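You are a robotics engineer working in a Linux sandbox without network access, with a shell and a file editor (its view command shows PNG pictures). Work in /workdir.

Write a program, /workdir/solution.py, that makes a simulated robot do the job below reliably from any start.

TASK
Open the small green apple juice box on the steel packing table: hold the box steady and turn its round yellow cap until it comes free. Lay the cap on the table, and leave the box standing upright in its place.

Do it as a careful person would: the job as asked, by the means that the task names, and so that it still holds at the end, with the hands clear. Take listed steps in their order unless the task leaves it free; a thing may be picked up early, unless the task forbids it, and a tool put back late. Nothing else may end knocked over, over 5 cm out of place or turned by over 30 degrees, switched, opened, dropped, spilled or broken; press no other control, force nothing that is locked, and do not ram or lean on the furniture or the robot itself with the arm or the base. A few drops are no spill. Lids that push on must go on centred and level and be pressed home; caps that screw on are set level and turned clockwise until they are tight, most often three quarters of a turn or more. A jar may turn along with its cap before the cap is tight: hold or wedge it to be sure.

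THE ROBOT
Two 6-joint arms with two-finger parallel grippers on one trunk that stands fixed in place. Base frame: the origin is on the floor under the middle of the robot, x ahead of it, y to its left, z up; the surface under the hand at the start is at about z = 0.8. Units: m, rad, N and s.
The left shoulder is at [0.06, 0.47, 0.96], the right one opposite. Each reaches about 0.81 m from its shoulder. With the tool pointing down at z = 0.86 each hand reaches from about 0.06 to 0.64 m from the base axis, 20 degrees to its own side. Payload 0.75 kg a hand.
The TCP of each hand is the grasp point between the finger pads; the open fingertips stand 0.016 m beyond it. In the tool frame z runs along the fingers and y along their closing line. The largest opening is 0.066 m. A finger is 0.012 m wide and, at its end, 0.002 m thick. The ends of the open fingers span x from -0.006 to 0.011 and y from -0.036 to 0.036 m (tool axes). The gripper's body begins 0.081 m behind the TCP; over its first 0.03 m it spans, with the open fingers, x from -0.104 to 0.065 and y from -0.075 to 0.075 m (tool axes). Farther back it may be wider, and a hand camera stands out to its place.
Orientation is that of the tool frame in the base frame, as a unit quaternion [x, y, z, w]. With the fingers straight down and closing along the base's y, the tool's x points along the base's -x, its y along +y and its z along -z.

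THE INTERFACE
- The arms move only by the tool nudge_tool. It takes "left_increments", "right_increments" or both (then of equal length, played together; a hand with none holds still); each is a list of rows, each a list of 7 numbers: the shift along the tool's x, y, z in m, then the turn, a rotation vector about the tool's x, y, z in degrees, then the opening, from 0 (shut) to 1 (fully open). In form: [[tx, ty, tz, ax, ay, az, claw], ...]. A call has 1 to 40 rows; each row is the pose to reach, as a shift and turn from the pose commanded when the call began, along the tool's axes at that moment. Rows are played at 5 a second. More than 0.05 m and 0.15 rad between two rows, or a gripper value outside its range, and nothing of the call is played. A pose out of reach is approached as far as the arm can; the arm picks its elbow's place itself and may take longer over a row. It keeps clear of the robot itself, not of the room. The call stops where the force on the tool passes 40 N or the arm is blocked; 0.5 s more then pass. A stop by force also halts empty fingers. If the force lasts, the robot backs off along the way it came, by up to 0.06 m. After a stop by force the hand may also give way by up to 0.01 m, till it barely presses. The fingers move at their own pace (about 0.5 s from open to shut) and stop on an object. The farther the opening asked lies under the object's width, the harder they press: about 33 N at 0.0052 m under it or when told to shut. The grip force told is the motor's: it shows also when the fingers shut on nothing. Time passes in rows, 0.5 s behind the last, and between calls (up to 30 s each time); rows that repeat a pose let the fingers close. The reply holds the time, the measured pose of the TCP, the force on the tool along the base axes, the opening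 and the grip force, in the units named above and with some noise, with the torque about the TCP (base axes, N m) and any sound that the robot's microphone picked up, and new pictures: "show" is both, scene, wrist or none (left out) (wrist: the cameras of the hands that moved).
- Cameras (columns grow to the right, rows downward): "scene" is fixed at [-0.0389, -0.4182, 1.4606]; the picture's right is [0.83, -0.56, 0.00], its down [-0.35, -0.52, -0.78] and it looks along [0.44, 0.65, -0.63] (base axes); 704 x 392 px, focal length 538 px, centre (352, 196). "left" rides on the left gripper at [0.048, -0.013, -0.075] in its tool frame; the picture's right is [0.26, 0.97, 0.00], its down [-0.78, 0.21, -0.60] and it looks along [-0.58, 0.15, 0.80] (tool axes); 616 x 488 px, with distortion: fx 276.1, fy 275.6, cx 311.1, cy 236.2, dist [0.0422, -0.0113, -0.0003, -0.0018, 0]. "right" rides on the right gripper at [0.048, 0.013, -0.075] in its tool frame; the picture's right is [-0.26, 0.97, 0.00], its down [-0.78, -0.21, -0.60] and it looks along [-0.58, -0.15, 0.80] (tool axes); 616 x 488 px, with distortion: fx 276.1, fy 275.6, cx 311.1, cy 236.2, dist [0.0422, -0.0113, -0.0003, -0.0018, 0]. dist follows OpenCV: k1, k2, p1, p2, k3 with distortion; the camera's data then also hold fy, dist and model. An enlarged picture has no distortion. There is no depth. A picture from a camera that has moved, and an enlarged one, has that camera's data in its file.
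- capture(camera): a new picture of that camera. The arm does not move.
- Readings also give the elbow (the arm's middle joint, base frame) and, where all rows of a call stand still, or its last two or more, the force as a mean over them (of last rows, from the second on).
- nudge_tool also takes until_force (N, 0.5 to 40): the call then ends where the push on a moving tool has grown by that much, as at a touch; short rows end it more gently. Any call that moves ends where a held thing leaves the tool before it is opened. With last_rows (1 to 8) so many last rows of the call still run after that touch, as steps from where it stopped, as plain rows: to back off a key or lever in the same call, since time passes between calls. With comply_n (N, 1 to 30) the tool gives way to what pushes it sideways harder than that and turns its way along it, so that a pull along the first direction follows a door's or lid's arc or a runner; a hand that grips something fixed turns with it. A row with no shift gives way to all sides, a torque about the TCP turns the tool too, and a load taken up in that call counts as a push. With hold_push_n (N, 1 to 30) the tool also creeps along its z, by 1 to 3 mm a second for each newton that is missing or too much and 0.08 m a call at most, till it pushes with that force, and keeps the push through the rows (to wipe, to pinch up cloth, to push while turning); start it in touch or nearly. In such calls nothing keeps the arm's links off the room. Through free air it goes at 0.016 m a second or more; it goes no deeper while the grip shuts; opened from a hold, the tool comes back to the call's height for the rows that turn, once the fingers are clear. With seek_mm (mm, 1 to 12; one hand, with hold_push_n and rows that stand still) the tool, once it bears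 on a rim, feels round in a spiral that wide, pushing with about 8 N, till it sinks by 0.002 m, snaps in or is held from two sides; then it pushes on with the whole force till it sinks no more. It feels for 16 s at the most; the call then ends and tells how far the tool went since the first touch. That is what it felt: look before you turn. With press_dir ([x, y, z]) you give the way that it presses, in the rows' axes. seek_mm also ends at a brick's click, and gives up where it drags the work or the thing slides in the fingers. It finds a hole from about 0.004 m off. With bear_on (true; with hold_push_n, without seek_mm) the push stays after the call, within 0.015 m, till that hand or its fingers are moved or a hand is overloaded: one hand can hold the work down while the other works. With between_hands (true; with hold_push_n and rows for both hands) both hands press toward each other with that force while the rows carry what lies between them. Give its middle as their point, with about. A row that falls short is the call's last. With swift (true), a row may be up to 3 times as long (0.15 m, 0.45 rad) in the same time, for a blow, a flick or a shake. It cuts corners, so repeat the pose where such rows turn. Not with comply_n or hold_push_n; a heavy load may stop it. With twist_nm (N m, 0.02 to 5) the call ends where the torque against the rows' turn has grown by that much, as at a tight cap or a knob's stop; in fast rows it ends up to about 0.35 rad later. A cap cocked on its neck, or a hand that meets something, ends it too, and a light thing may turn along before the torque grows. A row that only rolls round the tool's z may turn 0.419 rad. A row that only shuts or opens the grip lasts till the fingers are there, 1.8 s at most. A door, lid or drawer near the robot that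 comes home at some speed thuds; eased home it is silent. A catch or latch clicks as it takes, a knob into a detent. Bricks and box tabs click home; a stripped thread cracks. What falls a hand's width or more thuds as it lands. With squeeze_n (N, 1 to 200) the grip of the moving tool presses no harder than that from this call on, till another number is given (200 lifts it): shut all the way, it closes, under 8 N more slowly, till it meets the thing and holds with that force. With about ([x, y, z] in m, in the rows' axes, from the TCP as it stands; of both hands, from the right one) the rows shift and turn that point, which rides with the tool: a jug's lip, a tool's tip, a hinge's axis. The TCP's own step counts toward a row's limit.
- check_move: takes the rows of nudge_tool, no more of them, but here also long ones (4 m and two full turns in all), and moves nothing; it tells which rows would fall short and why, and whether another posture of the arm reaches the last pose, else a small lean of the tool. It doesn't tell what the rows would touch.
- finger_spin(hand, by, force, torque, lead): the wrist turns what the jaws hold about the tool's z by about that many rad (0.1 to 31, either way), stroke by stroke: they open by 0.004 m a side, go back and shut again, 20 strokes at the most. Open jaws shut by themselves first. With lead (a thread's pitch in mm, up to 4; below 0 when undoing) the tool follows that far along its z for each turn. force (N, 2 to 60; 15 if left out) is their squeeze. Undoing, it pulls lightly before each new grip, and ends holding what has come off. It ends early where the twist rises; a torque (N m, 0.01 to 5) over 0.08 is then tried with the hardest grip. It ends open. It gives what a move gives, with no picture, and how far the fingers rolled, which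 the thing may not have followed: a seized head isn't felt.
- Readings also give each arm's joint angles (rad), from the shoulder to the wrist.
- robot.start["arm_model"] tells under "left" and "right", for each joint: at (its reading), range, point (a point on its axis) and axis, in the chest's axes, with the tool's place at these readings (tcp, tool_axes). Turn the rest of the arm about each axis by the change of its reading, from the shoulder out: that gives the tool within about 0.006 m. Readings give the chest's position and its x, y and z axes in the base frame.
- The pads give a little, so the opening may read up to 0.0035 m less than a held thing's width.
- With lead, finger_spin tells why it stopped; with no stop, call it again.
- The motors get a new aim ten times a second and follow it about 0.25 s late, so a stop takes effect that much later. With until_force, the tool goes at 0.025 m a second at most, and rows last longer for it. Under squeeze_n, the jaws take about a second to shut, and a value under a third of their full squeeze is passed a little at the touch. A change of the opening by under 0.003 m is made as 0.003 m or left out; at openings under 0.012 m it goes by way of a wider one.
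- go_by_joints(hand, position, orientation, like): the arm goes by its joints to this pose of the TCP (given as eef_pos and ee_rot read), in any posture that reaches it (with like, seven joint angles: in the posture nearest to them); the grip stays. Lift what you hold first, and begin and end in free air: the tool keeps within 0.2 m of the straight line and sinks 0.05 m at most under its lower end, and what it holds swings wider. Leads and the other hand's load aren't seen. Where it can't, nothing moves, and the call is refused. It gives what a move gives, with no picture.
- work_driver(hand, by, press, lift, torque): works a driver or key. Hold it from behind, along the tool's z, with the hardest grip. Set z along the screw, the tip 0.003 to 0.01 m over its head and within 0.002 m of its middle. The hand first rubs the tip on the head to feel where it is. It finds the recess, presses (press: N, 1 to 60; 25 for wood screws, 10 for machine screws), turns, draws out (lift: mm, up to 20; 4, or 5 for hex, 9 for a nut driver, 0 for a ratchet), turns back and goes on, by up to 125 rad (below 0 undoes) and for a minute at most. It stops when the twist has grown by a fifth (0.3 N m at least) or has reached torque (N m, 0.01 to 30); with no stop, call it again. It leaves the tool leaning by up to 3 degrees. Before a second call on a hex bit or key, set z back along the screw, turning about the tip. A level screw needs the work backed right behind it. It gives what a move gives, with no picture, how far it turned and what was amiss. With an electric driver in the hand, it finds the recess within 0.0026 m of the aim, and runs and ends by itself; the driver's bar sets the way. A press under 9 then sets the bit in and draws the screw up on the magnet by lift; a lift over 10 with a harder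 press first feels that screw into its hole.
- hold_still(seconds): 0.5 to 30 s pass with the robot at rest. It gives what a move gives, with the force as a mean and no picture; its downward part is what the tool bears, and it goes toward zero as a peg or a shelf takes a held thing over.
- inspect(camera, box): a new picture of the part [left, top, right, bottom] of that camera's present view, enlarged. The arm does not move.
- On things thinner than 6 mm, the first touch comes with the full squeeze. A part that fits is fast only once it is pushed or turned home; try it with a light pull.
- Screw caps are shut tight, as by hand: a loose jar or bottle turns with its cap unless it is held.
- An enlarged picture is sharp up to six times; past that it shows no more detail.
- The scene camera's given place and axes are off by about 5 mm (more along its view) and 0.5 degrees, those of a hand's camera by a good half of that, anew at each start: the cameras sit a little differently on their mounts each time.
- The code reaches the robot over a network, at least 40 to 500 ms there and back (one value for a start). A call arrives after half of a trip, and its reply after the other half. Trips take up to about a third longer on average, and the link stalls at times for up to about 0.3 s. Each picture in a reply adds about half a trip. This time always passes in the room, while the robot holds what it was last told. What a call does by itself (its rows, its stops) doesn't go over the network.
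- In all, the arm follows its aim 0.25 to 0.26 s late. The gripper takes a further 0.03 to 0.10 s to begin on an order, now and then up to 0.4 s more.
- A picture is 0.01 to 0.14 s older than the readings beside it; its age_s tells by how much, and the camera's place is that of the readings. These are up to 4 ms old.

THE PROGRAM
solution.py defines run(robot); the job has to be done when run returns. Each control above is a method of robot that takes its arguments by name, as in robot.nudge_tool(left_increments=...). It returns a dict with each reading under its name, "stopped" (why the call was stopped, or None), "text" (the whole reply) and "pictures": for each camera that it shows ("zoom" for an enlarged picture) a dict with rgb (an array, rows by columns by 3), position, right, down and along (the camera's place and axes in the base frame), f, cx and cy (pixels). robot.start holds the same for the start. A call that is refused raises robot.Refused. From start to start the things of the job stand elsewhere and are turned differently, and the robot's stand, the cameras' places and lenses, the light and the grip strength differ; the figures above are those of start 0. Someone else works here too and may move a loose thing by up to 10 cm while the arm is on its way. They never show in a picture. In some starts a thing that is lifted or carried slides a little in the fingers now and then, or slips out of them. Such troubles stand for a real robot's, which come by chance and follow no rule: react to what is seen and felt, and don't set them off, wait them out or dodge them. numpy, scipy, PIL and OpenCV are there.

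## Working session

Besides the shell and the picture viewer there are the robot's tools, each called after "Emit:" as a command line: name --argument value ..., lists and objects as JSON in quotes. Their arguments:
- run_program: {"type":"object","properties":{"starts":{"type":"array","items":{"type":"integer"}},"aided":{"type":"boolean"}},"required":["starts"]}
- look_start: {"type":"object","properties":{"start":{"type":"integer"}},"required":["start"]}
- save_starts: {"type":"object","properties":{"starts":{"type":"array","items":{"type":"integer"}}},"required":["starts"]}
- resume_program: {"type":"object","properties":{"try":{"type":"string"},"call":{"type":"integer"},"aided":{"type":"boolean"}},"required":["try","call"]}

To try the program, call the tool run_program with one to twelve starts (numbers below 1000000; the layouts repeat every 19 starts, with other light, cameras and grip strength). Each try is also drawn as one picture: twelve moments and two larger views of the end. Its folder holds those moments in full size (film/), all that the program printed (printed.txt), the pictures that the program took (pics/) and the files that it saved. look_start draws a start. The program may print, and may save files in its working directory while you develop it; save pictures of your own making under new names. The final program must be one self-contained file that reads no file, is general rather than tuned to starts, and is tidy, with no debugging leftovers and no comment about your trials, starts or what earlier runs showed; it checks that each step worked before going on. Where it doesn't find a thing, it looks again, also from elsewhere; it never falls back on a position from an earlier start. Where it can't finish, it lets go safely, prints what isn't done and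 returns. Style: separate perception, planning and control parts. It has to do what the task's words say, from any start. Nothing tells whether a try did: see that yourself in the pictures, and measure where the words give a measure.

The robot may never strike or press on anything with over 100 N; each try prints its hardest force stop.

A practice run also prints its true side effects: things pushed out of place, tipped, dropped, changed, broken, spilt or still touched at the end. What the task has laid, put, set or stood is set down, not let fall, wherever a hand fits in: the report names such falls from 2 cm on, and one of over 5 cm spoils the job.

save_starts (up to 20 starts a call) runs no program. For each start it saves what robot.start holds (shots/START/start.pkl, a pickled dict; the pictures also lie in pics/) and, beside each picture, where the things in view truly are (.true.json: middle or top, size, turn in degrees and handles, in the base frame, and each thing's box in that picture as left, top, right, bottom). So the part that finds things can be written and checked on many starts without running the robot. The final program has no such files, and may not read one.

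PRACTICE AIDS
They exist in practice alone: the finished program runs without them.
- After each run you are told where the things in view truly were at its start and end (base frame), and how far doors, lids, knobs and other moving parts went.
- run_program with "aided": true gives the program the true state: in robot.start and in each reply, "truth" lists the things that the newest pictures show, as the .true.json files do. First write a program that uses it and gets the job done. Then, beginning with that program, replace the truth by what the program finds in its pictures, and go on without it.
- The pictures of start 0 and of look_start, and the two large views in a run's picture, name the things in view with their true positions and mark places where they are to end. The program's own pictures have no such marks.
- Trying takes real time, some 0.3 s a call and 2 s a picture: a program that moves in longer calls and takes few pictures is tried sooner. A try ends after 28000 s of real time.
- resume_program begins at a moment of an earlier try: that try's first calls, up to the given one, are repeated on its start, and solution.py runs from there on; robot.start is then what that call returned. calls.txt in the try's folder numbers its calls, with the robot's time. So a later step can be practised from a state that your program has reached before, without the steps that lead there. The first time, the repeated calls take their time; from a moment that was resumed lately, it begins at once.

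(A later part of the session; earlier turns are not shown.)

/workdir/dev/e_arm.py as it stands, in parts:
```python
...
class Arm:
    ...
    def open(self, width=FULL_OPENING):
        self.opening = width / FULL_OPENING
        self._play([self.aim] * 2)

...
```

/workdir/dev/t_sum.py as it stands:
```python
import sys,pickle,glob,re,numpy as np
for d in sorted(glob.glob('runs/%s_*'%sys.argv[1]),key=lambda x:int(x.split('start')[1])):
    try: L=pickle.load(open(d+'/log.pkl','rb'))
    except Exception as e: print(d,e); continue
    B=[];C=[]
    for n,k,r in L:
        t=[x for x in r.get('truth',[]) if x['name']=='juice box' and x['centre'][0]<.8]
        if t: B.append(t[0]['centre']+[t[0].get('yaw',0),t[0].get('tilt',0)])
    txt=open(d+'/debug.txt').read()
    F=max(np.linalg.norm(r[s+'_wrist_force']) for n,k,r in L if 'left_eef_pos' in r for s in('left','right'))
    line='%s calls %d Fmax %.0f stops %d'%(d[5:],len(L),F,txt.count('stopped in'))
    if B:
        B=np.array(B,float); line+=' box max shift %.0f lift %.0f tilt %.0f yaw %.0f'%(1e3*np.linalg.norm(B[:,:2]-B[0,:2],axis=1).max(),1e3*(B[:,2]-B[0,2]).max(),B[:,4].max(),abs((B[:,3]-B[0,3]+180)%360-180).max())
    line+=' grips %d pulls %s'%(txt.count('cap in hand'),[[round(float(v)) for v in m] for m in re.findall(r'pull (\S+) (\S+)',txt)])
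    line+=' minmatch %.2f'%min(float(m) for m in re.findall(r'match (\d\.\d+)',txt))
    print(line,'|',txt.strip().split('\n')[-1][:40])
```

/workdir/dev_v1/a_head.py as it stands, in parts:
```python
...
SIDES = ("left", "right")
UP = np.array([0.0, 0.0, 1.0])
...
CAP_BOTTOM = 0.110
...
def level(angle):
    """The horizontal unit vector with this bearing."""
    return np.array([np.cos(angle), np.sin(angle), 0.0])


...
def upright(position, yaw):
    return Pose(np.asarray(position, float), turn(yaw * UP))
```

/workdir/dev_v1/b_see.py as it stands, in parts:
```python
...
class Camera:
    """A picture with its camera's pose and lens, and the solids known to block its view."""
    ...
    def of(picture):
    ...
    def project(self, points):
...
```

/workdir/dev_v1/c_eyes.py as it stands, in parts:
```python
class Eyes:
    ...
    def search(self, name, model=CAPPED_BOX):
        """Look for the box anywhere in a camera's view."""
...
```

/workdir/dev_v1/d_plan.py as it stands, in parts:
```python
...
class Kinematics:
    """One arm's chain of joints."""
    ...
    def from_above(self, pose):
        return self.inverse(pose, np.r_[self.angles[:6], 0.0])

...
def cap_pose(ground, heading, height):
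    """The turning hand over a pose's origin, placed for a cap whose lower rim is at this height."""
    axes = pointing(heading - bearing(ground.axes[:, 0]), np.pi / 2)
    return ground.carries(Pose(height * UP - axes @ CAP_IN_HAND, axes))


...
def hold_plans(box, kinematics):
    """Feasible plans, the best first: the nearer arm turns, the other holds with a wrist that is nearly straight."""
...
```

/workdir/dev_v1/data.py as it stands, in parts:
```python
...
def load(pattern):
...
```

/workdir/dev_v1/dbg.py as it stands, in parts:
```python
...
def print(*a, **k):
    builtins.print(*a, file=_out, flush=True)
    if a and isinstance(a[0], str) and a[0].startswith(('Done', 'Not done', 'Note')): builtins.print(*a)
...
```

Emit:
run_program --starts '[101,102,103,104,105,106,107,108,109,110,111,112]'

```text
start 101: the program ran to its end; ended at 103 s after 72 calls; force stops 0; side effects: none; picture: runs/011_start101/film.png
truly, at the start (base frame, m): juice box middle [0.24, 0.132, 0.859], turned 85.0 degrees; lid middle [0.24, 0.132, 0.916], turned 85.0 degrees; void slip middle [0.51, -0.07, 0.8], its own corners [[0.468, -0.01, 0.8], [0.477, -0.135, 0.8], [0.552, -0.13, 0.8], [0.543, -0.005, 0.8]], 100% lying open; packing slip middle [0.52, 0.07, 0.8], turned -90.0 degrees; long parcel carton right flap middle [0.397, 0.711, 1.049], turned to 0.0 degrees (shut 90.0, open -10.0); rubber stamp middle [0.51, 0.17, 0.839], turned -90.0 degrees; label roll middle [0.58, -0.05, 0.838], turned -90.0 degrees; marker pen middle [0.472, 0.35, 0.809], turned -90.0 degrees; print key middle [0.677, 0.055, 0.89], slid to -0.0 (shut 0.0, open 0.002); parcel scale middle [0.638, 0.35, 0.826], turned -90.0 degrees; nut bag middle [0.6, -0.23, 0.815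]; long parcel carton back flap middle [0.498, 0.808, 1.048], turned to -7.0 degrees (shut 90.0, open -10.0)
truly, at the end (base frame, m): juice box middle [0.242, 0.136, 0.859], turned 90.0 degrees; lid middle [0.401, 0.277, 0.805], turned 89.0 degrees; tare key middle [0.517, 0.27, 0.841], slid to -0.0 (shut 0.0, open 0.002); marker pen middle [0.472, 0.35, 0.809], turned -90.0 degrees; rubber stamp middle [0.51, 0.17, 0.839], turned -90.0 degrees; packing slip middle [0.52, 0.07, 0.8], turned -90.0 degrees; parcel scale middle [0.638, 0.35, 0.826], turned -90.0 degrees; void slip middle [0.51, -0.07, 0.8], its own corners [[0.468, -0.01, 0.8], [0.477, -0.135, 0.8], [0.552, -0.13, 0.8], [0.543, -0.005, 0.8]], 100% lying open; print key middle [0.677, 0.055, 0.89], slid to -0.0 (shut 0.0, open 0.002); label printer middle [0.727, 0.09, 0.844], turned -90.0 degrees; printer lid middle [0.763, 0.09, 0.903], turned to -0.0 degrees (shut 0.0, open 100.0); label roll middle [0.762, 0.09, 0.847], turned -90.0 degrees
truly, parts that move: long parcel carton right flap turns from 90 (shut) to -10 (open) degrees: 0 at the start, 0 to 0 on the way, 0 at the end; print key slides from 0 (shut) to 2 (open) mm: -0 at the start, -0 to -0 on the way, -0 at the end; long parcel carton back flap turns from 90 (shut) to -10 (open) degrees: -7 at the start, -7 to -7 on the way, -7 at the end; tare key slides from 0 (shut) to 2 (open) mm: -0 at the start, -0 to -0 on the way, -0 at the end; long parcel carton front flap turns from 90 (shut) to -10 (open) degrees: -10 at the start, -10 to -10 on the way, -10 at the end; printer lid turns from 0 (shut) to 100 (open) degrees: -0 at the start, -0 to -0 on the way, -0 at the end
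Done: the box stands open in its place and its cap lies on the table.

start 102: the program ran to its end; ended at 87 s after 65 calls; force stops 0; side effects: juice is still touched; picture: runs/011_start102/film.png
truly, at the start (base frame, m): juice box middle [0.382, -0.19, 0.859], turned -42.0 degrees; lid middle [0.382, -0.19, 0.916], turned -42.0 degrees; rubber stamp middle [0.51, 0.07, 0.839], turned -90.0 degrees; packing slip middle [0.52, -0.03, 0.8], turned -90.0 degrees; tare key middle [0.517, 0.17, 0.841], slid to -0.0 (shut 0.0, open 0.002); void slip middle [0.51, -0.17, 0.8], its own corners [[0.468, -0.11, 0.8], [0.477, -0.235, 0.8], [0.552, -0.23, 0.8], [0.543, -0.105, 0.8]], 100% lying open; marker pen middle [0.472, 0.25, 0.809], turned -90.0 degrees; label roll middle [0.58, -0.15, 0.838], turned -90.0 degrees; print key middle [0.677, -0.045, 0.89], slid to -0.0 (shut 0.0, open 0.002)
truly, at the end (base frame, m): juice box middle [0.386, -0.191, 0.859], turned -43.0 degrees; lid middle [0.357, -0.336, 0.805], turned 141.0 degrees; void slip middle [0.51, -0.17, 0.8], its own corners [[0.468, -0.11, 0.8], [0.477, -0.235, 0.8], [0.552, -0.23, 0.8], [0.543, -0.105, 0.8]], 100% lying open; label roll middle [0.58, -0.15, 0.838], turned -90.0 degrees; packing slip middle [0.52, -0.03, 0.8], turned -90.0 degrees; nut bag middle [0.6, -0.33, 0.815]; rubber stamp middle [0.51, 0.07, 0.839], turned -90.0 degrees; ink pad middle [0.715, -0.185, 0.808], turned -90.0 degrees; print key middle [0.677, -0.045, 0.89], slid to -0.0 (shut 0.0, open 0.002); tape gun roller middle [0.518, -0.64, 0.812], turned to 0.0 degrees (shut 0.0, open 360.0); label printer middle [0.727, -0.01, 0.844], turned -90.0 degrees; tape gun roll middle [0.575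, -0.64, 0.888], turned to -0.0 degrees (shut 0.0, open 360.0); tare key middle [0.517, 0.17, 0.841], slid to -0.0 (shut 0.0, open 0.002); label roll middle [0.762, -0.01, 0.847], turned -90.0 degrees; printer lid middle [0.763, -0.01, 0.903], turned to -0.0 degrees (shut 0.0, open 100.0); tape gun middle [0.616, -0.64, 0.85], turned 0.0 degrees
truly, parts that move: tare key slides from 0 (shut) to 2 (open) mm: -0 at the start, -0 to -0 on the way, -0 at the end; print key slides from 0 (shut) to 2 (open) mm: -0 at the start, -0 to -0 on the way, -0 at the end; printer lid turns from 0 (shut) to 100 (open) degrees: -0 at the start, -0 to -0 on the way, -0 at the end; tape gun roller turns from 0 (shut) to 360 (open) degrees: 0 at the start, 0 to 0 on the way, 0 at the end; tape gun roll turns from 0 (shut) to 360 (open) degrees: -0 at the start, -0 to -0 on the way, -0 at the end; sealer arm turns from -22 (shut) to 1 (open) degrees: -22 at the start, -22 to -22 on the way, -22 at the end
Not done: the cap is not seen on the table.

start 103: the program ran to its end; ended at 85 s after 73 calls; force stops 0; side effects: none; picture: runs/011_start103/film.png
truly, at the start (base frame, m): juice box middle [0.241, 0.058, 0.859], turned 73.0 degrees; lid middle [0.241, 0.058, 0.916], turned 73.0 degrees; void slip middle [0.51, -0.07, 0.8], its own corners [[0.468, -0.01, 0.8], [0.477, -0.135, 0.8], [0.552, -0.13, 0.8], [0.543, -0.005, 0.8]], 100% lying open; label roll middle [0.58, -0.05, 0.838], turned -90.0 degrees; packing slip middle [0.52, 0.07, 0.8], turned -90.0 degrees; nut bag middle [0.6, -0.23, 0.815]; rubber stamp middle [0.51, 0.17, 0.839], turned -90.0 degrees; tare key middle [0.517, 0.27, 0.841], slid to -0.0 (shut 0.0, open 0.002); print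 key middle [0.677, 0.055, 0.89], slid to -0.0 (shut 0.0, open 0.002); marker pen middle [0.472, 0.35, 0.809], turned -90.0 degrees; ink pad middle [0.715, -0.085, 0.808], turned -90.0 degrees
truly, at the end (base frame, m): juice box middle [0.249, 0.061, 0.859], turned 77.0 degrees; lid middle [0.35, 0.192, 0.805], turned 71.0 degrees; rubber stamp middle [0.51, 0.17, 0.839], turned -90.0 degrees; tare key middle [0.517, 0.27, 0.841], slid to -0.0 (shut 0.0, open 0.002); marker pen middle [0.472, 0.35, 0.809], turned -90.0 degrees; packing slip middle [0.52, 0.07, 0.8], turned -90.0 degrees; void slip middle [0.51, -0.07, 0.8], its own corners [[0.468, -0.01, 0.8], [0.477, -0.135, 0.8], [0.552, -0.13, 0.8], [0.543, -0.005, 0.8]], 100% lying open; parcel scale middle [0.638, 0.35, 0.826], turned -90.0 degrees; label roll middle [0.58, -0.05, 0.838], turned -90.0 degrees; label printer middle [0.727, 0.09, 0.844], turned -90.0 degrees; printer lid middle [0.763, 0.09, 0.903], turned to -0.0 degrees (shut 0.0, open 100.0); nut bag middle [0.6, -0.23, 0.815]
truly, parts that move: tare key slides from 0 (shut) to 2 (open) mm: -0 at the start, -0 to -0 on the way, -0 at the end; print key slides from 0 (shut) to 2 (open) mm: -0 at the start, -0 to -0 on the way, -0 at the end; printer lid turns from 0 (shut) to 100 (open) degrees: -0 at the start, -0 to -0 on the way, -0 at the end
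Done: the box stands open in its place and its cap lies on the table.

start 104: the program ran to its end; ended at 104 s after 79 calls; force stops 0; side effects: none; picture: runs/011_start104/film.png
truly, at the start (base frame, m): juice box middle [0.371, -0.053, 0.859], turned 110.0 degrees; lid middle [0.371, -0.053, 0.916], turned 110.0 degrees; rubber stamp middle [0.51, 0.17, 0.839], turned -90.0 degrees; packing slip middle [0.52, 0.07, 0.8], turned -90.0 degrees; tare key middle [0.517, 0.27, 0.841], slid to -0.0 (shut 0.0, open 0.002); marker pen middle [0.472, 0.35, 0.809], turned -90.0 degrees; void slip middle [0.51, -0.07, 0.8], its own corners [[0.468, -0.01, 0.8], [0.477, -0.135, 0.8], [0.552, -0.13, 0.8], [0.543, -0.005, 0.8]], 100% lying open; label roll middle [0.58, -0.05, 0.838], turned -90.0 degrees; nut bag middle [0.6, -0.23, 0.815]; print key middle [0.677, 0.055, 0.89], slid to -0.0 (shut 0.0, open 0.002); label printer middle [0.727, 0.09, 0.844], turned -90.0 degrees; tape gun roll middle [0.575, -0.54, 0.888], turned to -0.0 degrees (shut 0.0, open 360.0); parcel scale middle [0.638, 0.35, 0.826], turned -90.0 degrees; printer lid middle [0.763, 0.09, 0.903], turned to -0.0 degrees (shut 0.0, open 100.0)
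truly, at the end (base frame, m): juice box middle [0.376, -0.056, 0.859], turned 108.0 degrees; lid middle [0.349, -0.197, 0.805], turned -48.0 degrees; void slip middle [0.51, -0.07, 0.8], its own corners [[0.468, -0.01, 0.8], [0.477, -0.135, 0.8], [0.552, -0.13, 0.8], [0.543, -0.005, 0.8]], 100% lying open; packing slip middle [0.52, 0.07, 0.8], turned -90.0 degrees; rubber stamp middle [0.51, 0.17, 0.839], turned -90.0 degrees; nut bag middle [0.6, -0.23, 0.815]; label roll middle [0.58, -0.05, 0.838], turned -90.0 degrees; tare key middle [0.517, 0.27, 0.841], slid to -0.0 (shut 0.0, open 0.002); marker pen middle [0.472, 0.35, 0.809], turned -90.0 degrees; print key middle [0.677, 0.055, 0.89], slid to -0.0 (shut 0.0, open 0.002); ink pad middle [0.715, -0.085, 0.808], turned -90.0 degrees; label printer middle [0.727, 0.09, 0.844], turned -90.0 degrees; tape gun roller middle [0.518, -0.54, 0.812], turned to 0.0 degrees (shut 0.0, open 360.0); parcel scale middle [0.638, 0.35, 0.826], turned -90.0 degrees; printer lid middle [0.763, 0.09, 0.903], turned to -0.0 degrees (shut 0.0, open 100.0); label roll middle [0.762, 0.09, 0.847], turned -90.0 degrees
truly, parts that move: tare key slides from 0 (shut) to 2 (open) mm: -0 at the start, -0 to -0 on the way, -0 at the end; print key slides from 0 (shut) to 2 (open) mm: -0 at the start, -0 to -0 on the way, -0 at the end; tape gun roll turns from 0 (shut) to 360 (open) degrees: -0 at the start, -0 to -0 on the way, -0 at the end; printer lid turns from 0 (shut) to 100 (open) degrees: -0 at the start, -0 to -0 on the way, -0 at the end; tape gun roller turns from 0 (shut) to 360 (open) degrees: 0 at the start, 0 to 0 on the way, 0 at the end
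Done: the box stands open in its place and its cap lies on the table.

start 105: the program ran to its end; ended at 88 s after 75 calls; force stops 0; side effects: none; picture: runs/011_start105/film.png
truly, at the start (base frame, m): juice box middle [0.424, 0.099, 0.859], turned -36.0 degrees; lid middle [0.424, 0.099, 0.916], turned -36.0 degrees; tare key middle [0.567, 0.22, 0.841], slid to -0.0 (shut 0.0, open 0.002); marker pen middle [0.522, 0.3, 0.809], turned -90.0 degrees; rubber stamp middle [0.56, 0.12, 0.839], turned -90.0 degrees; packing slip middle [0.57, 0.02, 0.8], turned -90.0 degrees; void slip middle [0.56, -0.12, 0.8], its own corners [[0.518, -0.06, 0.8], [0.527, -0.185, 0.8], [0.602, -0.18, 0.8], [0.593, -0.055, 0.8]], 100% lying open; label roll middle [0.63, -0.1, 0.838], turned -90.0 degrees; parcel scale middle [0.688, 0.3, 0.826], turned -90.0 degrees; long parcel carton right flap middle [0.447, 0.661, 1.049], turned to 0.0 degrees (shut 90.0, open -10.0)
truly, at the end (base frame, m): juice box middle [0.425, 0.104, 0.859], turned -35.0 degrees; lid middle [0.346, 0.243, 0.805], turned 16.0 degrees; marker pen middle [0.522, 0.3, 0.809], turned -90.0 degrees; tare key middle [0.567, 0.22, 0.841], slid to -0.0 (shut 0.0, open 0.002); packing slip middle [0.57, 0.02, 0.8], turned -90.0 degrees; rubber stamp middle [0.56, 0.12, 0.839], turned -90.0 degrees; label roll middle [0.63, -0.1, 0.838], turned -90.0 degrees; parcel scale middle [0.688, 0.3, 0.826], turned -90.0 degrees; print key middle [0.727, 0.005, 0.89], slid to -0.0 (shut 0.0, open 0.002); label printer middle [0.777, 0.04, 0.844], turned -90.0 degrees; ink pad middle [0.765, -0.135, 0.808], turned -90.0 degrees
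truly, parts that move: tare key slides from 0 (shut) to 2 (open) mm: -0 at the start, -0 to -0 on the way, -0 at the end; long parcel carton right flap turns from 90 (shut) to -10 (open) degrees: 0 at the start, 0 to 0 on the way, 0 at the end; print key slides from 0 (shut) to 2 (open) mm: -0 at the start, -0 to -0 on the way, -0 at the end; printer lid turns from 0 (shut) to 100 (open) degrees: -0 at the start, -0 to -0 on the way, -0 at the end
Done: the box stands open in its place and its cap lies on the table.

start 106: the program ran to its end; ended at 107 s after 77 calls; force stops 0; side effects: none; picture: runs/011_start106/film.png
truly, at the start (base frame, m): juice box middle [0.429, -0.131, 0.859], turned -53.0 degrees; lid middle [0.429, -0.131, 0.916], turned -53.0 degrees; rubber stamp middle [0.51, 0.07, 0.839], turned -90.0 degrees; tare key middle [0.517, 0.17, 0.841], slid to -0.0 (shut 0.0, open 0.002); packing slip middle [0.52, -0.03, 0.8], turned -90.0 degrees; marker pen middle [0.472, 0.25, 0.809], turned -90.0 degrees; void slip middle [0.51, -0.17, 0.8], its own corners [[0.468, -0.11, 0.8], [0.477, -0.235, 0.8], [0.552, -0.23, 0.8], [0.543, -0.105, 0.8]], 100% lying open; label roll middle [0.58, -0.15, 0.838], turned -90.0 degrees; nut bag middle [0.6, -0.33, 0.815]; print key middle [0.677, -0.045, 0.89], slid to -0.0 (shut 0.0, open 0.002)
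truly, at the end (base frame, m): juice box middle [0.434, -0.133, 0.859], turned -55.0 degrees; lid middle [0.354, -0.27, 0.805], turned 149.0 degrees; packing slip middle [0.52, -0.03, 0.8], turned -90.0 degrees; rubber stamp middle [0.51, 0.07, 0.839], turned -90.0 degrees; void slip middle [0.51, -0.17, 0.8], its own corners [[0.468, -0.11, 0.8], [0.477, -0.235, 0.8], [0.552, -0.23, 0.8], [0.543, -0.105, 0.8]], 100% lying open; label roll middle [0.58, -0.15, 0.838], turned -90.0 degrees; nut bag middle [0.6, -0.33, 0.815]; print key middle [0.677, -0.045, 0.89], slid to -0.0 (shut 0.0, open 0.002); marker pen middle [0.472, 0.25, 0.809], turned -90.0 degrees; label printer middle [0.727, -0.01, 0.844], turned -90.0 degrees; ink pad middle [0.715, -0.185, 0.808], turned -90.0 degrees; printer lid middle [0.763, -0.01, 0.903], turned to -0.0 degrees (shut 0.0, open 100.0); parcel scale middle [0.638, 0.25, 0.826], turned -90.0 degrees; label roll middle [0.762, -0.01, 0.847], turned -90.0 degrees; tape gun roller middle [0.518, -0.64, 0.812], turned to 0.0 degrees (shut 0.0, open 360.0); tape gun roll middle [0.575, -0.64, 0.888], turned to -0.0 degrees (shut 0.0, open 360.0)
truly, parts that move: tare key slides from 0 (shut) to 2 (open) mm: -0 at the start, -0 to -0 on the way, -0 at the end; print key slides from 0 (shut) to 2 (open) mm: -0 at the start, -0 to -0 on the way, -0 at the end; printer lid turns from 0 (shut) to 100 (open) degrees: -0 at the start, -0 to -0 on the way, -0 at the end; sealer arm turns from -22 (shut) to 1 (open) degrees: -22 at the start, -22 to -22 on the way, -22 at the end; tape gun roller turns from 0 (shut) to 360 (open) degrees: 0 at the start, 0 to 0 on the way, 0 at the end; tape gun roll turns from 0 (shut) to 360 (open) degrees: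 -0 at the start, -0 to -0 on the way, -0 at the end
Done: the box stands open in its place and its cap lies on the table.

start 107: the program ran to its end; ended at 106 s after 75 calls; force stops 0; side effects: none; picture: runs/011_start107/film.png
truly, at the start (base frame, m): juice box middle [0.391, 0.129, 0.859], turned 70.0 degrees; lid middle [0.391, 0.129, 0.916], turned 70.0 degrees; tare key middle [0.517, 0.27, 0.841], slid to -0.0 (shut 0.0, open 0.002); marker pen middle [0.472, 0.35, 0.809], turned -90.0 degrees; void slip middle [0.51, -0.07, 0.8], its own corners [[0.468, -0.01, 0.8], [0.477, -0.135, 0.8], [0.552, -0.13, 0.8], [0.543, -0.005, 0.8]], 100% lying open; rubber stamp middle [0.51, 0.17, 0.839], turned -90.0 degrees; packing slip middle [0.52, 0.07, 0.8], turned -90.0 degrees; label roll middle [0.58, -0.05, 0.838], turned -90.0 degrees; parcel scale middle [0.638, 0.35, 0.826], turned -90.0 degrees; print key middle [0.677, 0.055, 0.89], slid to -0.0 (shut 0.0, open 0.002); nut bag middle [0.6, -0.23, 0.815]
truly, at the end (base frame, m): juice box middle [0.392, 0.131, 0.859], turned 74.0 degrees; lid middle [0.34, 0.268, 0.805], turned 93.0 degrees; marker pen middle [0.472, 0.35, 0.809], turned -90.0 degrees; tare key middle [0.517, 0.27, 0.841], slid to -0.0 (shut 0.0, open 0.002); rubber stamp middle [0.51, 0.17, 0.839], turned -90.0 degrees; void slip middle [0.51, -0.07, 0.8], its own corners [[0.468, -0.01, 0.8], [0.477, -0.135, 0.8], [0.552, -0.13, 0.8], [0.543, -0.005, 0.8]], 100% lying open; packing slip middle [0.52, 0.07, 0.8], turned -90.0 degrees; label roll middle [0.58, -0.05, 0.838], turned -90.0 degrees; parcel scale middle [0.638, 0.35, 0.826], turned -90.0 degrees; print key middle [0.677, 0.055,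 0.89], slid to -0.0 (shut 0.0, open 0.002); nut bag middle [0.6, -0.23, 0.815]; ink pad middle [0.715, -0.085, 0.808], turned -90.0 degrees; label printer middle [0.727, 0.09, 0.844], turned -90.0 degrees; printer lid middle [0.763, 0.09, 0.903], turned to -0.0 degrees (shut 0.0, open 100.0); label roll middle [0.762, 0.09, 0.847], turned -90.0 degrees
truly, parts that move: tare key slides from 0 (shut) to 2 (open) mm: -0 at the start, -0 to -0 on the way, -0 at the end; print key slides from 0 (shut) to 2 (open) mm: -0 at the start, -0 to -0 on the way, -0 at the end; printer lid turns from 0 (shut) to 100 (open) degrees: -0 at the start, -0 to -0 on the way, -0 at the end; long parcel carton right flap turns from 90 (shut) to -10 (open) degrees: 0 at the start, 0 to 0 on the way, 0 at the end
Done: the box stands open in its place and its cap lies on the table.

start 108: the program ran to its end; ended at 109 s after 75 calls; force stops 0; side effects: none; picture: runs/011_start108/film.png
truly, at the start (base frame, m): juice box middle [0.338, -0.115, 0.859], turned -137.0 degrees; lid middle [0.338, -0.115, 0.916], turned -137.0 degrees; rubber stamp middle [0.51, 0.07, 0.839], turned -90.0 degrees; tare key middle [0.517, 0.17, 0.841], slid to -0.0 (shut 0.0, open 0.002); packing slip middle [0.52, -0.03, 0.8], turned -90.0 degrees; marker pen middle [0.472, 0.25, 0.809], turned -90.0 degrees; void slip middle [0.51, -0.17, 0.8], its own corners [[0.468, -0.11, 0.8], [0.477, -0.235, 0.8], [0.552, -0.23, 0.8], [0.543, -0.105, 0.8]], 100% lying open; label roll middle [0.58, -0.15, 0.838], turned -90.0 degrees; print key middle [0.677, -0.045, 0.89], slid to -0.0 (shut 0.0, open 0.002); label printer middle [0.727, -0.01, 0.844], turned -90.0 degrees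; parcel scale middle [0.638, 0.25, 0.826], turned -90.0 degrees; nut bag middle [0.6, -0.33, 0.815]; printer lid middle [0.763, -0.01, 0.903], turned to -0.0 degrees (shut 0.0, open 100.0); label roll middle [0.762, -0.01, 0.847], turned -90.0 degrees
truly, at the end (base frame, m): juice box middle [0.337, -0.117, 0.859], turned -140.0 degrees; lid middle [0.357, -0.263, 0.805], turned 62.0 degrees; void slip middle [0.51, -0.17, 0.8], its own corners [[0.468, -0.11, 0.8], [0.477, -0.235, 0.8], [0.552, -0.23, 0.8], [0.543, -0.105, 0.8]], 100% lying open; label roll middle [0.58, -0.15, 0.838], turned -90.0 degrees; nut bag middle [0.6, -0.33, 0.815]; rubber stamp middle [0.51, 0.07, 0.839], turned -90.0 degrees; packing slip middle [0.52, -0.03, 0.8], turned -90.0 degrees; ink pad middle [0.715, -0.185, 0.808], turned -90.0 degrees; print key middle [0.677, -0.045, 0.89], slid to -0.0 (shut 0.0, open 0.002); tape gun roller middle [0.518, -0.64, 0.812], turned to 0.0 degrees (shut 0.0, open 360.0); label printer middle [0.727, -0.01, 0.844], turned -90.0 degrees; tape gun roll middle [0.575, -0.64, 0.888], turned to -0.0 degrees (shut 0.0, open 360.0)
truly, parts that move: tare key slides from 0 (shut) to 2 (open) mm: -0 at the start, -0 to -0 on the way, -0 at the end; print key slides from 0 (shut) to 2 (open) mm: -0 at the start, -0 to -0 on the way, -0 at the end; printer lid turns from 0 (shut) to 100 (open) degrees: -0 at the start, -0 to -0 on the way, -0 at the end; tape gun roller turns from 0 (shut) to 360 (open) degrees: 0 at the start, 0 to 0 on the way, 0 at the end; tape gun roll turns from 0 (shut) to 360 (open) degrees: -0 at the start, -0 to -0 on the way, -0 at the end
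Done: the box stands open in its place and its cap lies on the table.

start 109: the program ran to its end; ended at 98 s after 73 calls; force stops 0; side effects: none; picture: runs/011_start109/film.png
truly, at the start (base frame, m): juice box middle [0.37, -0.074, 0.859], turned -5.0 degrees; lid middle [0.37, -0.074, 0.916], turned -5.0 degrees; rubber stamp middle [0.51, 0.07, 0.839], turned -90.0 degrees; tare key middle [0.517, 0.17, 0.841], slid to -0.0 (shut 0.0, open 0.002); packing slip middle [0.52, -0.03, 0.8], turned -90.0 degrees; marker pen middle [0.472, 0.25, 0.809], turned -90.0 degrees; void slip middle [0.51, -0.17, 0.8], its own corners [[0.468, -0.11, 0.8], [0.477, -0.235, 0.8], [0.552, -0.23, 0.8], [0.543, -0.105, 0.8]], 100% lying open; label roll middle [0.58, -0.15, 0.838], turned -90.0 degrees; nut bag middle [0.6, -0.33, 0.815]; print key middle [0.677, -0.045, 0.89], slid to -0.0 (shut 0.0, open 0.002); parcel scale middle [0.638, 0.25, 0.826], turned -90.0 degrees; label printer middle [0.727, -0.01, 0.844], turned -90.0 degrees; printer lid middle [0.763, -0.01, 0.903], turned to -0.0 degrees (shut 0.0, open 100.0)
truly, at the end (base frame, m): juice box middle [0.373, -0.077, 0.859], turned -5.0 degrees; lid middle [0.353, -0.22, 0.805], turned -112.0 degrees; rubber stamp middle [0.51, 0.07, 0.839], turned -90.0 degrees; void slip middle [0.51, -0.17, 0.8], its own corners [[0.468, -0.11, 0.8], [0.477, -0.235, 0.8], [0.552, -0.23, 0.8], [0.543, -0.105, 0.8]], 100% lying open; packing slip middle [0.52, -0.03, 0.8], turned -90.0 degrees; tare key middle [0.517, 0.17, 0.841], slid to -0.0 (shut 0.0, open 0.002); label roll middle [0.58, -0.15, 0.838], turned -90.0 degrees; nut bag middle [0.6, -0.33, 0.815]; label printer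 middle [0.727, -0.01, 0.844], turned -90.0 degrees; parcel scale middle [0.638, 0.25, 0.826], turned -90.0 degrees; ink pad middle [0.715, -0.185, 0.808], turned -90.0 degrees; printer lid middle [0.763, -0.01, 0.903], turned to -0.0 degrees (shut 0.0, open 100.0); label roll middle [0.762, -0.01, 0.847], turned -90.0 degrees
truly, parts that move: tare key slides from 0 (shut) to 2 (open) mm: -0 at the start, -0 to -0 on the way, -0 at the end; print key slides from 0 (shut) to 2 (open) mm: -0 at the start, -0 to -0 on the way, -0 at the end; printer lid turns from 0 (shut) to 100 (open) degrees: -0 at the start, -0 to -0 on the way, -0 at the end
Done: the box stands open in its place and its cap lies on the table.

start 110: the program ran to its end; ended at 91 s after 77 calls; force stops 0; side effects: none; picture: runs/011_start110/film.png
truly, at the start (base frame, m): juice box middle [0.445, -0.107, 0.859], turned 45.0 degrees; lid middle [0.445, -0.107, 0.916], turned 45.0 degrees; rubber stamp middle [0.56, 0.12, 0.839], turned -90.0 degrees; packing slip middle [0.57, 0.02, 0.8], turned -90.0 degrees; void slip middle [0.56, -0.12, 0.8], its own corners [[0.518, -0.06, 0.8], [0.527, -0.185, 0.8], [0.602, -0.18, 0.8], [0.593, -0.055, 0.8]], 100% lying open; tare key middle [0.567, 0.22, 0.841], slid to -0.0 (shut 0.0, open 0.002); label roll middle [0.63, -0.1, 0.838], turned -90.0 degrees; marker pen middle [0.522, 0.3, 0.809], turned -90.0 degrees; print key middle [0.727, 0.005, 0.89], slid to -0.0 (shut 0.0, open 0.002); nut bag middle [0.65, -0.28, 0.815]
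truly, at the end (base frame, m): juice box middle [0.447, -0.11, 0.859], turned 42.0 degrees; lid middle [0.349, -0.247, 0.805], turned -115.0 degrees; packing slip middle [0.57, 0.02, 0.8], turned -90.0 degrees; void slip middle [0.56, -0.12, 0.8], its own corners [[0.518, -0.06, 0.8], [0.527, -0.185, 0.8], [0.602, -0.18, 0.8], [0.593, -0.055, 0.8]], 100% lying open; rubber stamp middle [0.56, 0.12, 0.839], turned -90.0 degrees; label roll middle [0.63, -0.1, 0.838], turned -90.0 degrees; nut bag middle [0.65, -0.28, 0.815]; tare key middle [0.567, 0.22, 0.841], slid to -0.0 (shut 0.0, open 0.002); print key middle [0.727, 0.005, 0.89], slid to -0.0 (shut 0.0, open 0.002); marker pen middle [0.522, 0.3, 0.809], turned -90.0 degrees; label printer middle [0.777, 0.04, 0.844], turned -90.0 degrees; tape gun roller middle [0.568, -0.59, 0.812], turned to 0.0 degrees (shut 0.0, open 360.0); ink pad middle [0.765, -0.135, 0.808], turned -90.0 degrees; tape gun roll middle [0.625, -0.59, 0.888], turned to -0.0 degrees (shut 0.0, open 360.0)
truly, parts that move: tare key slides from 0 (shut) to 2 (open) mm: -0 at the start, -0 to -0 on the way, -0 at the end; print key slides from 0 (shut) to 2 (open) mm: -0 at the start, -0 to -0 on the way, -0 at the end; printer lid turns from 0 (shut) to 100 (open) degrees: -0 at the start, -0 to -0 on the way, -0 at the end; tape gun roller turns from 0 (shut) to 360 (open) degrees: 0 at the start, 0 to 0 on the way, 0 at the end; tape gun roll turns from 0 (shut) to 360 (open) degrees: -0 at the start, -0 to -0 on the way, -0 at the end
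Done: the box stands open in its place and its cap lies on the table.

start 111: the program ran to its end; ended at 111 s after 72 calls; force stops 0; side effects: none; picture: runs/011_start111/film.png
truly, at the start (base frame, m): juice box middle [0.333, -0.132, 0.859], turned 176.0 degrees; lid middle [0.333, -0.132, 0.916], turned 176.0 degrees; rubber stamp middle [0.51, 0.07, 0.839], turned -90.0 degrees; tare key middle [0.517, 0.17, 0.841], slid to -0.0 (shut 0.0, open 0.002); packing slip middle [0.52, -0.03, 0.8], turned -90.0 degrees; marker pen middle [0.472, 0.25, 0.809], turned -90.0 degrees; void slip middle [0.51, -0.17, 0.8], its own corners [[0.468, -0.11, 0.8], [0.477, -0.235, 0.8], [0.552, -0.23, 0.8], [0.543, -0.105, 0.8]], 100% lying open; nut bag middle [0.6, -0.33, 0.815]; label roll middle [0.58, -0.15, 0.838], turned -90.0 degrees; print key middle [0.677, -0.045, 0.89], slid to -0.0 (shut 0.0, open 0.002); tape gun roll middle [0.575, -0.64, 0.888], turned to -0.0 degrees (shut 0.0, open 360.0)
truly, at the end (base frame, m): juice box middle [0.337, -0.137, 0.859], turned 175.0 degrees; lid middle [0.365, -0.281, 0.805], turned 60.0 degrees; rubber stamp middle [0.51, 0.07, 0.839], turned -90.0 degrees; packing slip middle [0.52, -0.03, 0.8], turned -90.0 degrees; void slip middle [0.51, -0.17, 0.8], its own corners [[0.468, -0.11, 0.8], [0.477, -0.235, 0.8], [0.552, -0.23, 0.8], [0.543, -0.105, 0.8]], 100% lying open; nut bag middle [0.6, -0.33, 0.815]; label roll middle [0.58, -0.15, 0.838], turned -90.0 degrees; print key middle [0.677, -0.045, 0.89], slid to -0.0 (shut 0.0, open 0.002); ink pad middle [0.715, -0.185, 0.808], turned -90.0 degrees; label printer middle [0.727, -0.01, 0.844], turned -90.0 degrees; parcel scale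 middle [0.638, 0.25, 0.826], turned -90.0 degrees; tape gun roller middle [0.518, -0.64, 0.812], turned to 0.0 degrees (shut 0.0, open 360.0); printer lid middle [0.763, -0.01, 0.903], turned to -0.0 degrees (shut 0.0, open 100.0); label roll middle [0.762, -0.01, 0.847], turned -90.0 degrees; tape gun roll middle [0.575, -0.64, 0.888], turned to -0.0 degrees (shut 0.0, open 360.0); sealer arm middle [0.78, -0.428, 0.917], turned to -22.0 degrees (shut -22.0, open 1.0)
truly, parts that move: tare key slides from 0 (shut) to 2 (open) mm: -0 at the start, -0 to -0 on the way, -0 at the end; print key slides from 0 (shut) to 2 (open) mm: -0 at the start, -0 to -0 on the way, -0 at the end; tape gun roll turns from 0 (shut) to 360 (open) degrees: -0 at the start, -0 to -0 on the way, -0 at the end; printer lid turns from 0 (shut) to 100 (open) degrees: -0 at the start, -0 to -0 on the way, -0 at the end; tape gun roller turns from 0 (shut) to 360 (open) degrees: 0 at the start, 0 to 0 on the way, 0 at the end; sealer arm turns from -22 (shut) to 1 (open) degrees: -22 at the start, -22 to -22 on the way, -22 at the end
Done: the box stands open in its place and its cap lies on the table.

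start 112: the program ran to its end; ended at 103 s after 77 calls; force stops 0; side effects: none; picture: runs/011_start112/film.png
truly, at the start (base frame, m): juice box middle [0.432, 0.06, 0.859], turned -106.0 degrees; lid middle [0.432, 0.06, 0.916], turned -106.0 degrees; tare key middle [0.517, 0.22, 0.841], slid to -0.0 (shut 0.0, open 0.002); rubber stamp middle [0.51, 0.12, 0.839], turned -90.0 degrees; marker pen middle [0.472, 0.3, 0.809], turned -90.0 degrees; void slip middle [0.51, -0.12, 0.8], its own corners [[0.468, -0.06, 0.8], [0.477, -0.185, 0.8], [0.552, -0.18, 0.8], [0.543, -0.055, 0.8]], 100% lying open; label roll middle [0.58, -0.1, 0.838], turned -90.0 degrees; packing slip middle [0.52, 0.02, 0.8], turned -90.0 degrees; parcel scale middle [0.638, 0.3, 0.826], turned -90.0 degrees; print key middle [0.677, 0.005, 0.89], slid to -0.0 (shut 0.0, open 0.002); nut bag middle [0.6, -0.28, 0.815]; ink pad middle [0.715, -0.135, 0.808], turned -90.0 degrees; label printer middle [0.727, 0.04, 0.844], turned -90.0 degrees; printer lid middle [0.763, 0.04, 0.903], turned to -0.0 degrees (shut 0.0, open 100.0)
truly, at the end (base frame, m): juice box middle [0.436, 0.063, 0.859], turned -104.0 degrees; lid middle [0.351, 0.207, 0.805], turned -78.0 degrees; void slip middle [0.51, -0.12, 0.8], its own corners [[0.468, -0.06, 0.8], [0.477, -0.185, 0.8], [0.552, -0.18, 0.8], [0.543, -0.055, 0.8]], 100% lying open; marker pen middle [0.472, 0.3, 0.809], turned -90.0 degrees; tare key middle [0.517, 0.22, 0.841], slid to -0.0 (shut 0.0, open 0.002); packing slip middle [0.52, 0.02, 0.8], turned -90.0 degrees; rubber stamp middle [0.51, 0.12, 0.839], turned -90.0 degrees; label roll middle [0.58, -0.1, 0.838], turned -90.0 degrees; print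 key middle [0.677, 0.005, 0.89], slid to -0.0 (shut 0.0, open 0.002); nut bag middle [0.6, -0.28, 0.815]; parcel scale middle [0.638, 0.3, 0.826], turned -90.0 degrees; ink pad middle [0.715, -0.135, 0.808], turned -90.0 degrees; label printer middle [0.727, 0.04, 0.844], turned -90.0 degrees; printer lid middle [0.763, 0.04, 0.903], turned to -0.0 degrees (shut 0.0, open 100.0); label roll middle [0.762, 0.04, 0.847], turned -90.0 degrees
truly, parts that move: tare key slides from 0 (shut) to 2 (open) mm: -0 at the start, -0 to -0 on the way, -0 at the end; print key slides from 0 (shut) to 2 (open) mm: -0 at the start, -0 to -0 on the way, -0 at the end; printer lid turns from 0 (shut) to 100 (open) degrees: -0 at the start, -0 to -0 on the way, -0 at the end
Done: the box stands open in its place and its cap lies on the table.
```

```bash
cd /workdir; python3 dev/t_sum.py 011; grep -n -i -E "stop|slid|left the|heard|reach|blocked|other arm" runs/011_*/debug.txt | cut -c1-250; tail -7 runs/011_start102/debug.txt | cut -c1-200; grep -h "^caps" runs/011_*/debug.txt
```

```text
011_start101 calls 73 Fmax 21 stops 0 grips 3 pulls [[16, 0]] minmatch 0.88 | Done: the box stands open in its place a
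011_start102 calls 66 Fmax 22 stops 0 grips 3 pulls [[14, 0]] minmatch 0.86 | Not done: the cap is not seen on the tab
011_start103 calls 74 Fmax 19 stops 0 grips 3 pulls [[12, 0]] minmatch 0.90 | Done: the box stands open in its place a
011_start104 calls 80 Fmax 30 stops 0 grips 3 pulls [[15, 0]] minmatch 0.82 | Done: the box stands open in its place a
011_start105 calls 76 Fmax 24 stops 0 grips 3 pulls [[15, 0]] minmatch 0.90 | Done: the box stands open in its place a
011_start106 calls 78 Fmax 23 stops 0 grips 3 pulls [[15, 0]] minmatch 0.87 | Done: the box stands open in its place a
011_start107 calls 76 Fmax 21 stops 0 grips 3 pulls [[14, 0]] minmatch 0.87 | Done: the box stands open in its place a
011_start108 calls 76 Fmax 23 stops 0 grips 3 pulls [[15, 0]] minmatch 0.84 | Done: the box stands open in its place a
011_start109 calls 74 Fmax 26 stops 0 grips 3 pulls [[17, 0]] minmatch 0.89 | Done: the box stands open in its place a
011_start110 calls 78 Fmax 33 stops 0 grips 3 pulls [[17, 0]] minmatch 0.88 | Done: the box stands open in its place a
011_start111 calls 73 Fmax 22 stops 0 grips 3 pulls [[16, 0]] minmatch 0.82 | Done: the box stands open in its place a
011_start112 calls 78 Fmax 36 stops 0 grips 3 pulls [[14, 0]] minmatch 0.84 | Done: the box stands open in its place a
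   #61 t82.2 nudge r n1  p[ 358.5 -335.3  821.8] F[ 1.5 -1.  -0.1] M[0.14, -0.2, -0.02] w25.9 g34 q6 0.01 
table at [ 358.  -336.3  802.8] expected [ 357.4 -335.9  800.1]
   #62 t83.6 nudge r n2  p[ 358.1 -334.5  821.9] F[-0.7 -2.  -3.5] M[0.18, -0.32, 0.05] w46.1 g0 q6 0.01 
   #63 t85.1 nudge r n4  p[ 357.6 -334.3  891.6] F[-2.1 -1.5 -9.7] M[0.1, -0.32, 0.04] w46.1 g0 q6 0.00 
   #64 t86.4 nudge r n2  p[ 357.4 -334.   892.9] F[ 1.2 -0.8 -9.9] M[0.21, -0.33, 0.0] w65.9 g0 q6 0.00 
caps right [] near [ 358.  -336.3  802.8]
Not done: the cap is not seen on the table.
caps left [[402.6 277.9 800.2]] near [400.6 275.3 800.2]
caps right [] near [ 358.  -336.3  802.8]
caps left [[354.  191.  800.5]] near [346.5 189.9 800.5]
caps right [[ 349.7 -201.2  796.7]] near [ 350.9 -199.   796.7]
caps left [[343.5 245.3 802. ]] near [346.8 243.5 802. ]
caps right [[ 356.6 -268.8  800. ]] near [ 354.6 -265.9  800. ]
caps left [[338.  269.4 806. ]] near [338.4 270.6 806. ]
caps right [[ 359.4 -266.8  800.2]] near [ 359.6 -262.4  800.2]
caps right [[ 353.  -226.1  799.2]] near [ 354.3 -224.3  799.2]
caps right [[ 345.5 -250.3  800.8]] near [ 348.8 -249.6  800.8]
caps right [[ 371.6 -285.5  798.8]] near [ 368.2 -277.4  798.8]
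caps left [[352.6 214.1 799.8]] near [353.1 211.5 799.8]
```

View /workdir/runs/011_start102/sheet.png

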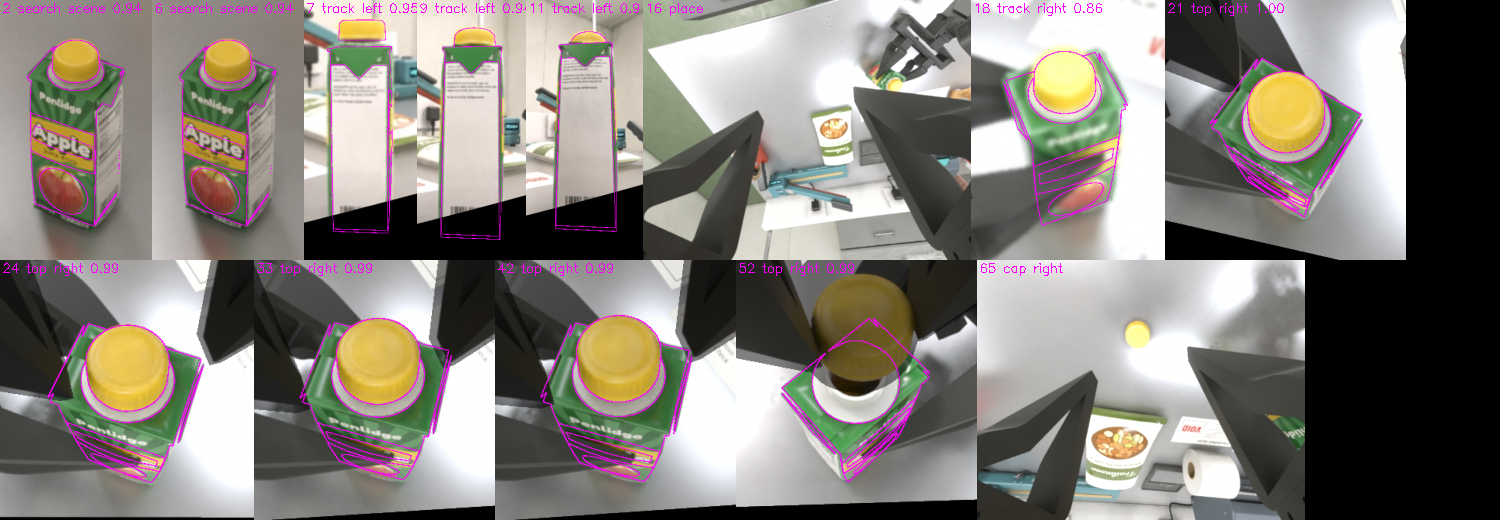

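```bash
cd /workdir; cat > dev/t_cap.py <<'E'
import sys,pickle,glob,re
exec(open('dev/a_head.py').read()+open('dev/b_see.py').read())
np.set_printoptions(precision=2,suppress=True,linewidth=200)
for d in sorted(glob.glob('runs/01[01]_*')):
    L=pickle.load(open(d+'/log.pkl','rb')); txt=open(d+'/debug.txt').read()
    m=re.search(r'caps (\w+) .* near \[(.*)\]',txt); side=m.group(1); near=np.array(m.group(2).split(),float)/1e3
    pic=[r for n,k,r in L if n=='capture' and k['camera']==side][-1]['pictures'][side]
    cam=Camera.of(pic); p=cam.project(near+0.008*UP).astype(int)
    sub=cam.rgb[max(p[1]-45,0):p[1]+45,p[0]-45:p[0]+45].reshape(-1,3).astype(float)
    s=(sub[:,0]-sub[:,2])/(sub[:,0]+6); sel=s>0.6*np.percentile(s,95)
    c=np.median(sub[sel],0); bg=np.median(sub[~sel],0)
    print(d[5:],c,'strength %.2f hue %.2f'%((c[0]-c[2])/(c[0]+6),(c[1]-c[2])/(c[0]-c[2])),'n',sel.sum(),'bg',bg,'bgstr %.2f'%((bg[0]-bg[2])/(bg[0]+6)))
E
OMP_NUM_THREADS=1 timeout 300 python3 dev/t_cap.py
```

```text
010_start11 [215. 184.  83.] strength 0.60 hue 0.77 n 1716 bg [168. 164. 165.] bgstr 0.02
010_start14 [221. 197.  87.] strength 0.59 hue 0.82 n 2032 bg [205. 206. 197.] bgstr 0.04
010_start15 [206. 170.  66.] strength 0.66 hue 0.74 n 1739 bg [170. 161. 155.] bgstr 0.09Traceback (most recent call last):
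  File "/workdir/dev/t_cap.py", line 6, in <module>
    m=re.search(r'caps (\w+) .* near \[(.*)\]',txt); side=m.group(1); near=np.array(m.group(2).split(),float)/1e3
                                                          ^^^^^^^
AttributeError: 'NoneType' object has no attribute 'group'
```

```bash
cd /workdir; grep -A2 "^caps" runs/010_start16/debug.txt; sed -i "s/m=re.search(r'caps (\\\\w+) .\* near \\\\\[(.\*)\\\\\]',txt)/m=re.search(r'caps (\\\\w+) .*? near \\\\[(.*?)\\\\]',txt,re.S)/" dev/t_cap.py; grep -n "re.search" dev/t_cap.py; OMP_NUM_THREADS=1 timeout 300 python3 dev/t_cap.py
```

```text
caps right [[ 371.5 -283.8  798.4]
 [ 597.7 -303.6  798.4]] near [ 366.2 -277.1  798.4]
   #65 t75.6 nudge l n1  p[ 338.2 -127.2  900.2] F[-8.2 11.2  0. ] M[-0.16, 0.11, -0.05] w46.4 g14 q6 0.76 
6:    m=re.search(r'caps (\w+) .*? near \[(.*?)\]',txt,re.S); side=m.group(1); near=np.array(m.group(2).split(),float)/1e3
010_start11 [215. 184.  83.] strength 0.60 hue 0.77 n 1716 bg [168. 164. 165.] bgstr 0.02
010_start14 [221. 197.  87.] strength 0.59 hue 0.82 n 2032 bg [205. 206. 197.] bgstr 0.04
010_start15 [206. 170.  66.] strength 0.66 hue 0.74 n 1739 bg [170. 161. 155.] bgstr 0.09
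010_start16 [213. 177.  73.] strength 0.64 hue 0.74 n 1845 bg [167. 158. 155.] bgstr 0.07
010_start17 [211. 172.  71.] strength 0.65 hue 0.72 n 1856 bg [186. 177. 175.] bgstr 0.06
010_start18 [255. 207.  72.] strength 0.70 hue 0.74 n 1966 bg [212. 194. 186.] bgstr 0.12
010_start2 [238. 194.  86.] strength 0.62 hue 0.71 n 2221 bg [173. 162. 161.] bgstr 0.07
010_start3 [196. 158.  66.] strength 0.64 hue 0.71 n 1852 bg [220. 208. 199.] bgstr 0.09
010_start4 [207. 184.  69.] strength 0.65 hue 0.83 n 1954 bg [126. 131. 130.] bgstr -0.03
010_start5 [209. 188.  93.] strength 0.54 hue 0.82 n 1745 bg [204. 213. 224.] bgstr -0.10
010_start7 [217. 188.  80.] strength 0.61 hue 0.79 n 2001 bg [194. 191. 190.] bgstr 0.02
010_start8 [230. 195.  87.] strength 0.61 hue 0.76 n 2034 bg [148. 143. 136.] bgstr 0.08
011_start101 [231. 193.  99.] strength 0.56 hue 0.71 n 1850 bg [184. 172. 164.] bgstr 0.11
011_start102 [255. 255. 158.] strength 0.37 hue 1.00 n 1905 bg [210. 210. 210.] bgstr 0.00
011_start103 [215. 178.  77.] strength 0.62 hue 0.73 n 2115 bg [134. 126. 121.] bgstr 0.09
011_start104 [239. 209.  81.] strength 0.64 hue 0.81 n 2057 bg [159. 161. 167.] bgstr -0.05
011_start105 [183. 147.  54.] strength 0.68 hue 0.72 n 1909 bg [144. 137. 138.] bgstr 0.04
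011_start106 [236. 205.  90.] strength 0.60 hue 0.79 n 2036 bg [221. 221. 219.] bgstr 0.01
011_start107 [224. 179.  71.] strength 0.67 hue 0.71 n 1891 bg [173. 160. 156.] bgstr 0.09
011_start108 [254. 231.  99.] strength 0.60 hue 0.85 n 1763 bg [193. 198. 206.] bgstr -0.07
011_start109 [203. 169.  69.] strength 0.64 hue 0.75 n 1768 bg [185. 177. 174.] bgstr 0.06
011_start110 [222. 193.  87.] strength 0.59 hue 0.79 n 1883 bg [214. 215. 223.] bgstr -0.04
011_start111 [222. 195.  80.] strength 0.62 hue 0.81 n 1880 bg [181. 182. 171.] bgstr 0.05
011_start112 [231. 187.  84.] strength 0.62 hue 0.70 n 1826 bg [221. 209. 211.] bgstr 0.04
```

```bash
cd /workdir; cat > dev/t_map.py <<'E'
import sys,pickle,glob,json
exec(open('dev/a_head.py').read()+open('dev/b_see.py').read()+open('dev/d_plan.py').read())
st=pickle.load(open('runs/010_start2/log.pkl','rb'))[0][2]
K={h:Kinematics(st,h) for h in SIDES}
print(K['left'].limits.round(2).tolist(), K['left'].shoulder)
print('      '+' '.join('%5.2f'%y for y in np.arange(-.3,.26,.05)))
for x in np.arange(.2,.56,.05):
    print('%.2f: '%x+' '.join('%5d'%sum(bool(hold_plans(upright([x,y,.8],np.radians(a)),K)) for a in range(0,90,15)) for y in np.arange(-.3,.26,.05)))
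for h in (0,0.025,0.04,0.095):
    r=[r for r in np.arange(.5,.65,.005) if K['left'].from_above(cap_pose(upright(K['left'].shoulder*[1,1,0]+[0,0,.8]+r*level(-.8),0),-.8,CAP_BOTTOM+h)) is not None]
    print(h,max(r))
E
OMP_NUM_THREADS=1 timeout 550 python3 dev/t_map.py
```

```text
[[-3.05, 3.05], [-1.82, 1.22], [0.0, 0.0], [0.03, 3.11], [-3.05, 3.05], [-1.83, 2.2], [-3.05, 3.05]] [0.0602 0.47   0.96  ]
      -0.30 -0.25 -0.20 -0.15 -0.10 -0.05 -0.00  0.05  0.10  0.15  0.20  0.25
0.20:     0     5     6     6     6     6     6     6     6     6     6     5
0.25:     0     5     6     6     6     6     6     6     6     6     6     5
0.30:     0     3     6     6     6     6     6     6     6     6     6     3
0.35:     0     2     4     6     6     6     6     6     6     6     4     2
0.40:     0     0     4     6     6     6     0     6     6     6     4     0
0.45:     0     0     1     5     6     6     0     6     6     5     1     0
0.50:     0     0     0     3     0     0     0     0     0     3     0     0
0.55:     0     0     0     0     0     0     0     0     0     0     0     0
0 0.5800000000000001
0.025 0.5700000000000001
0.04 0.5650000000000001
0.095 0.54
```

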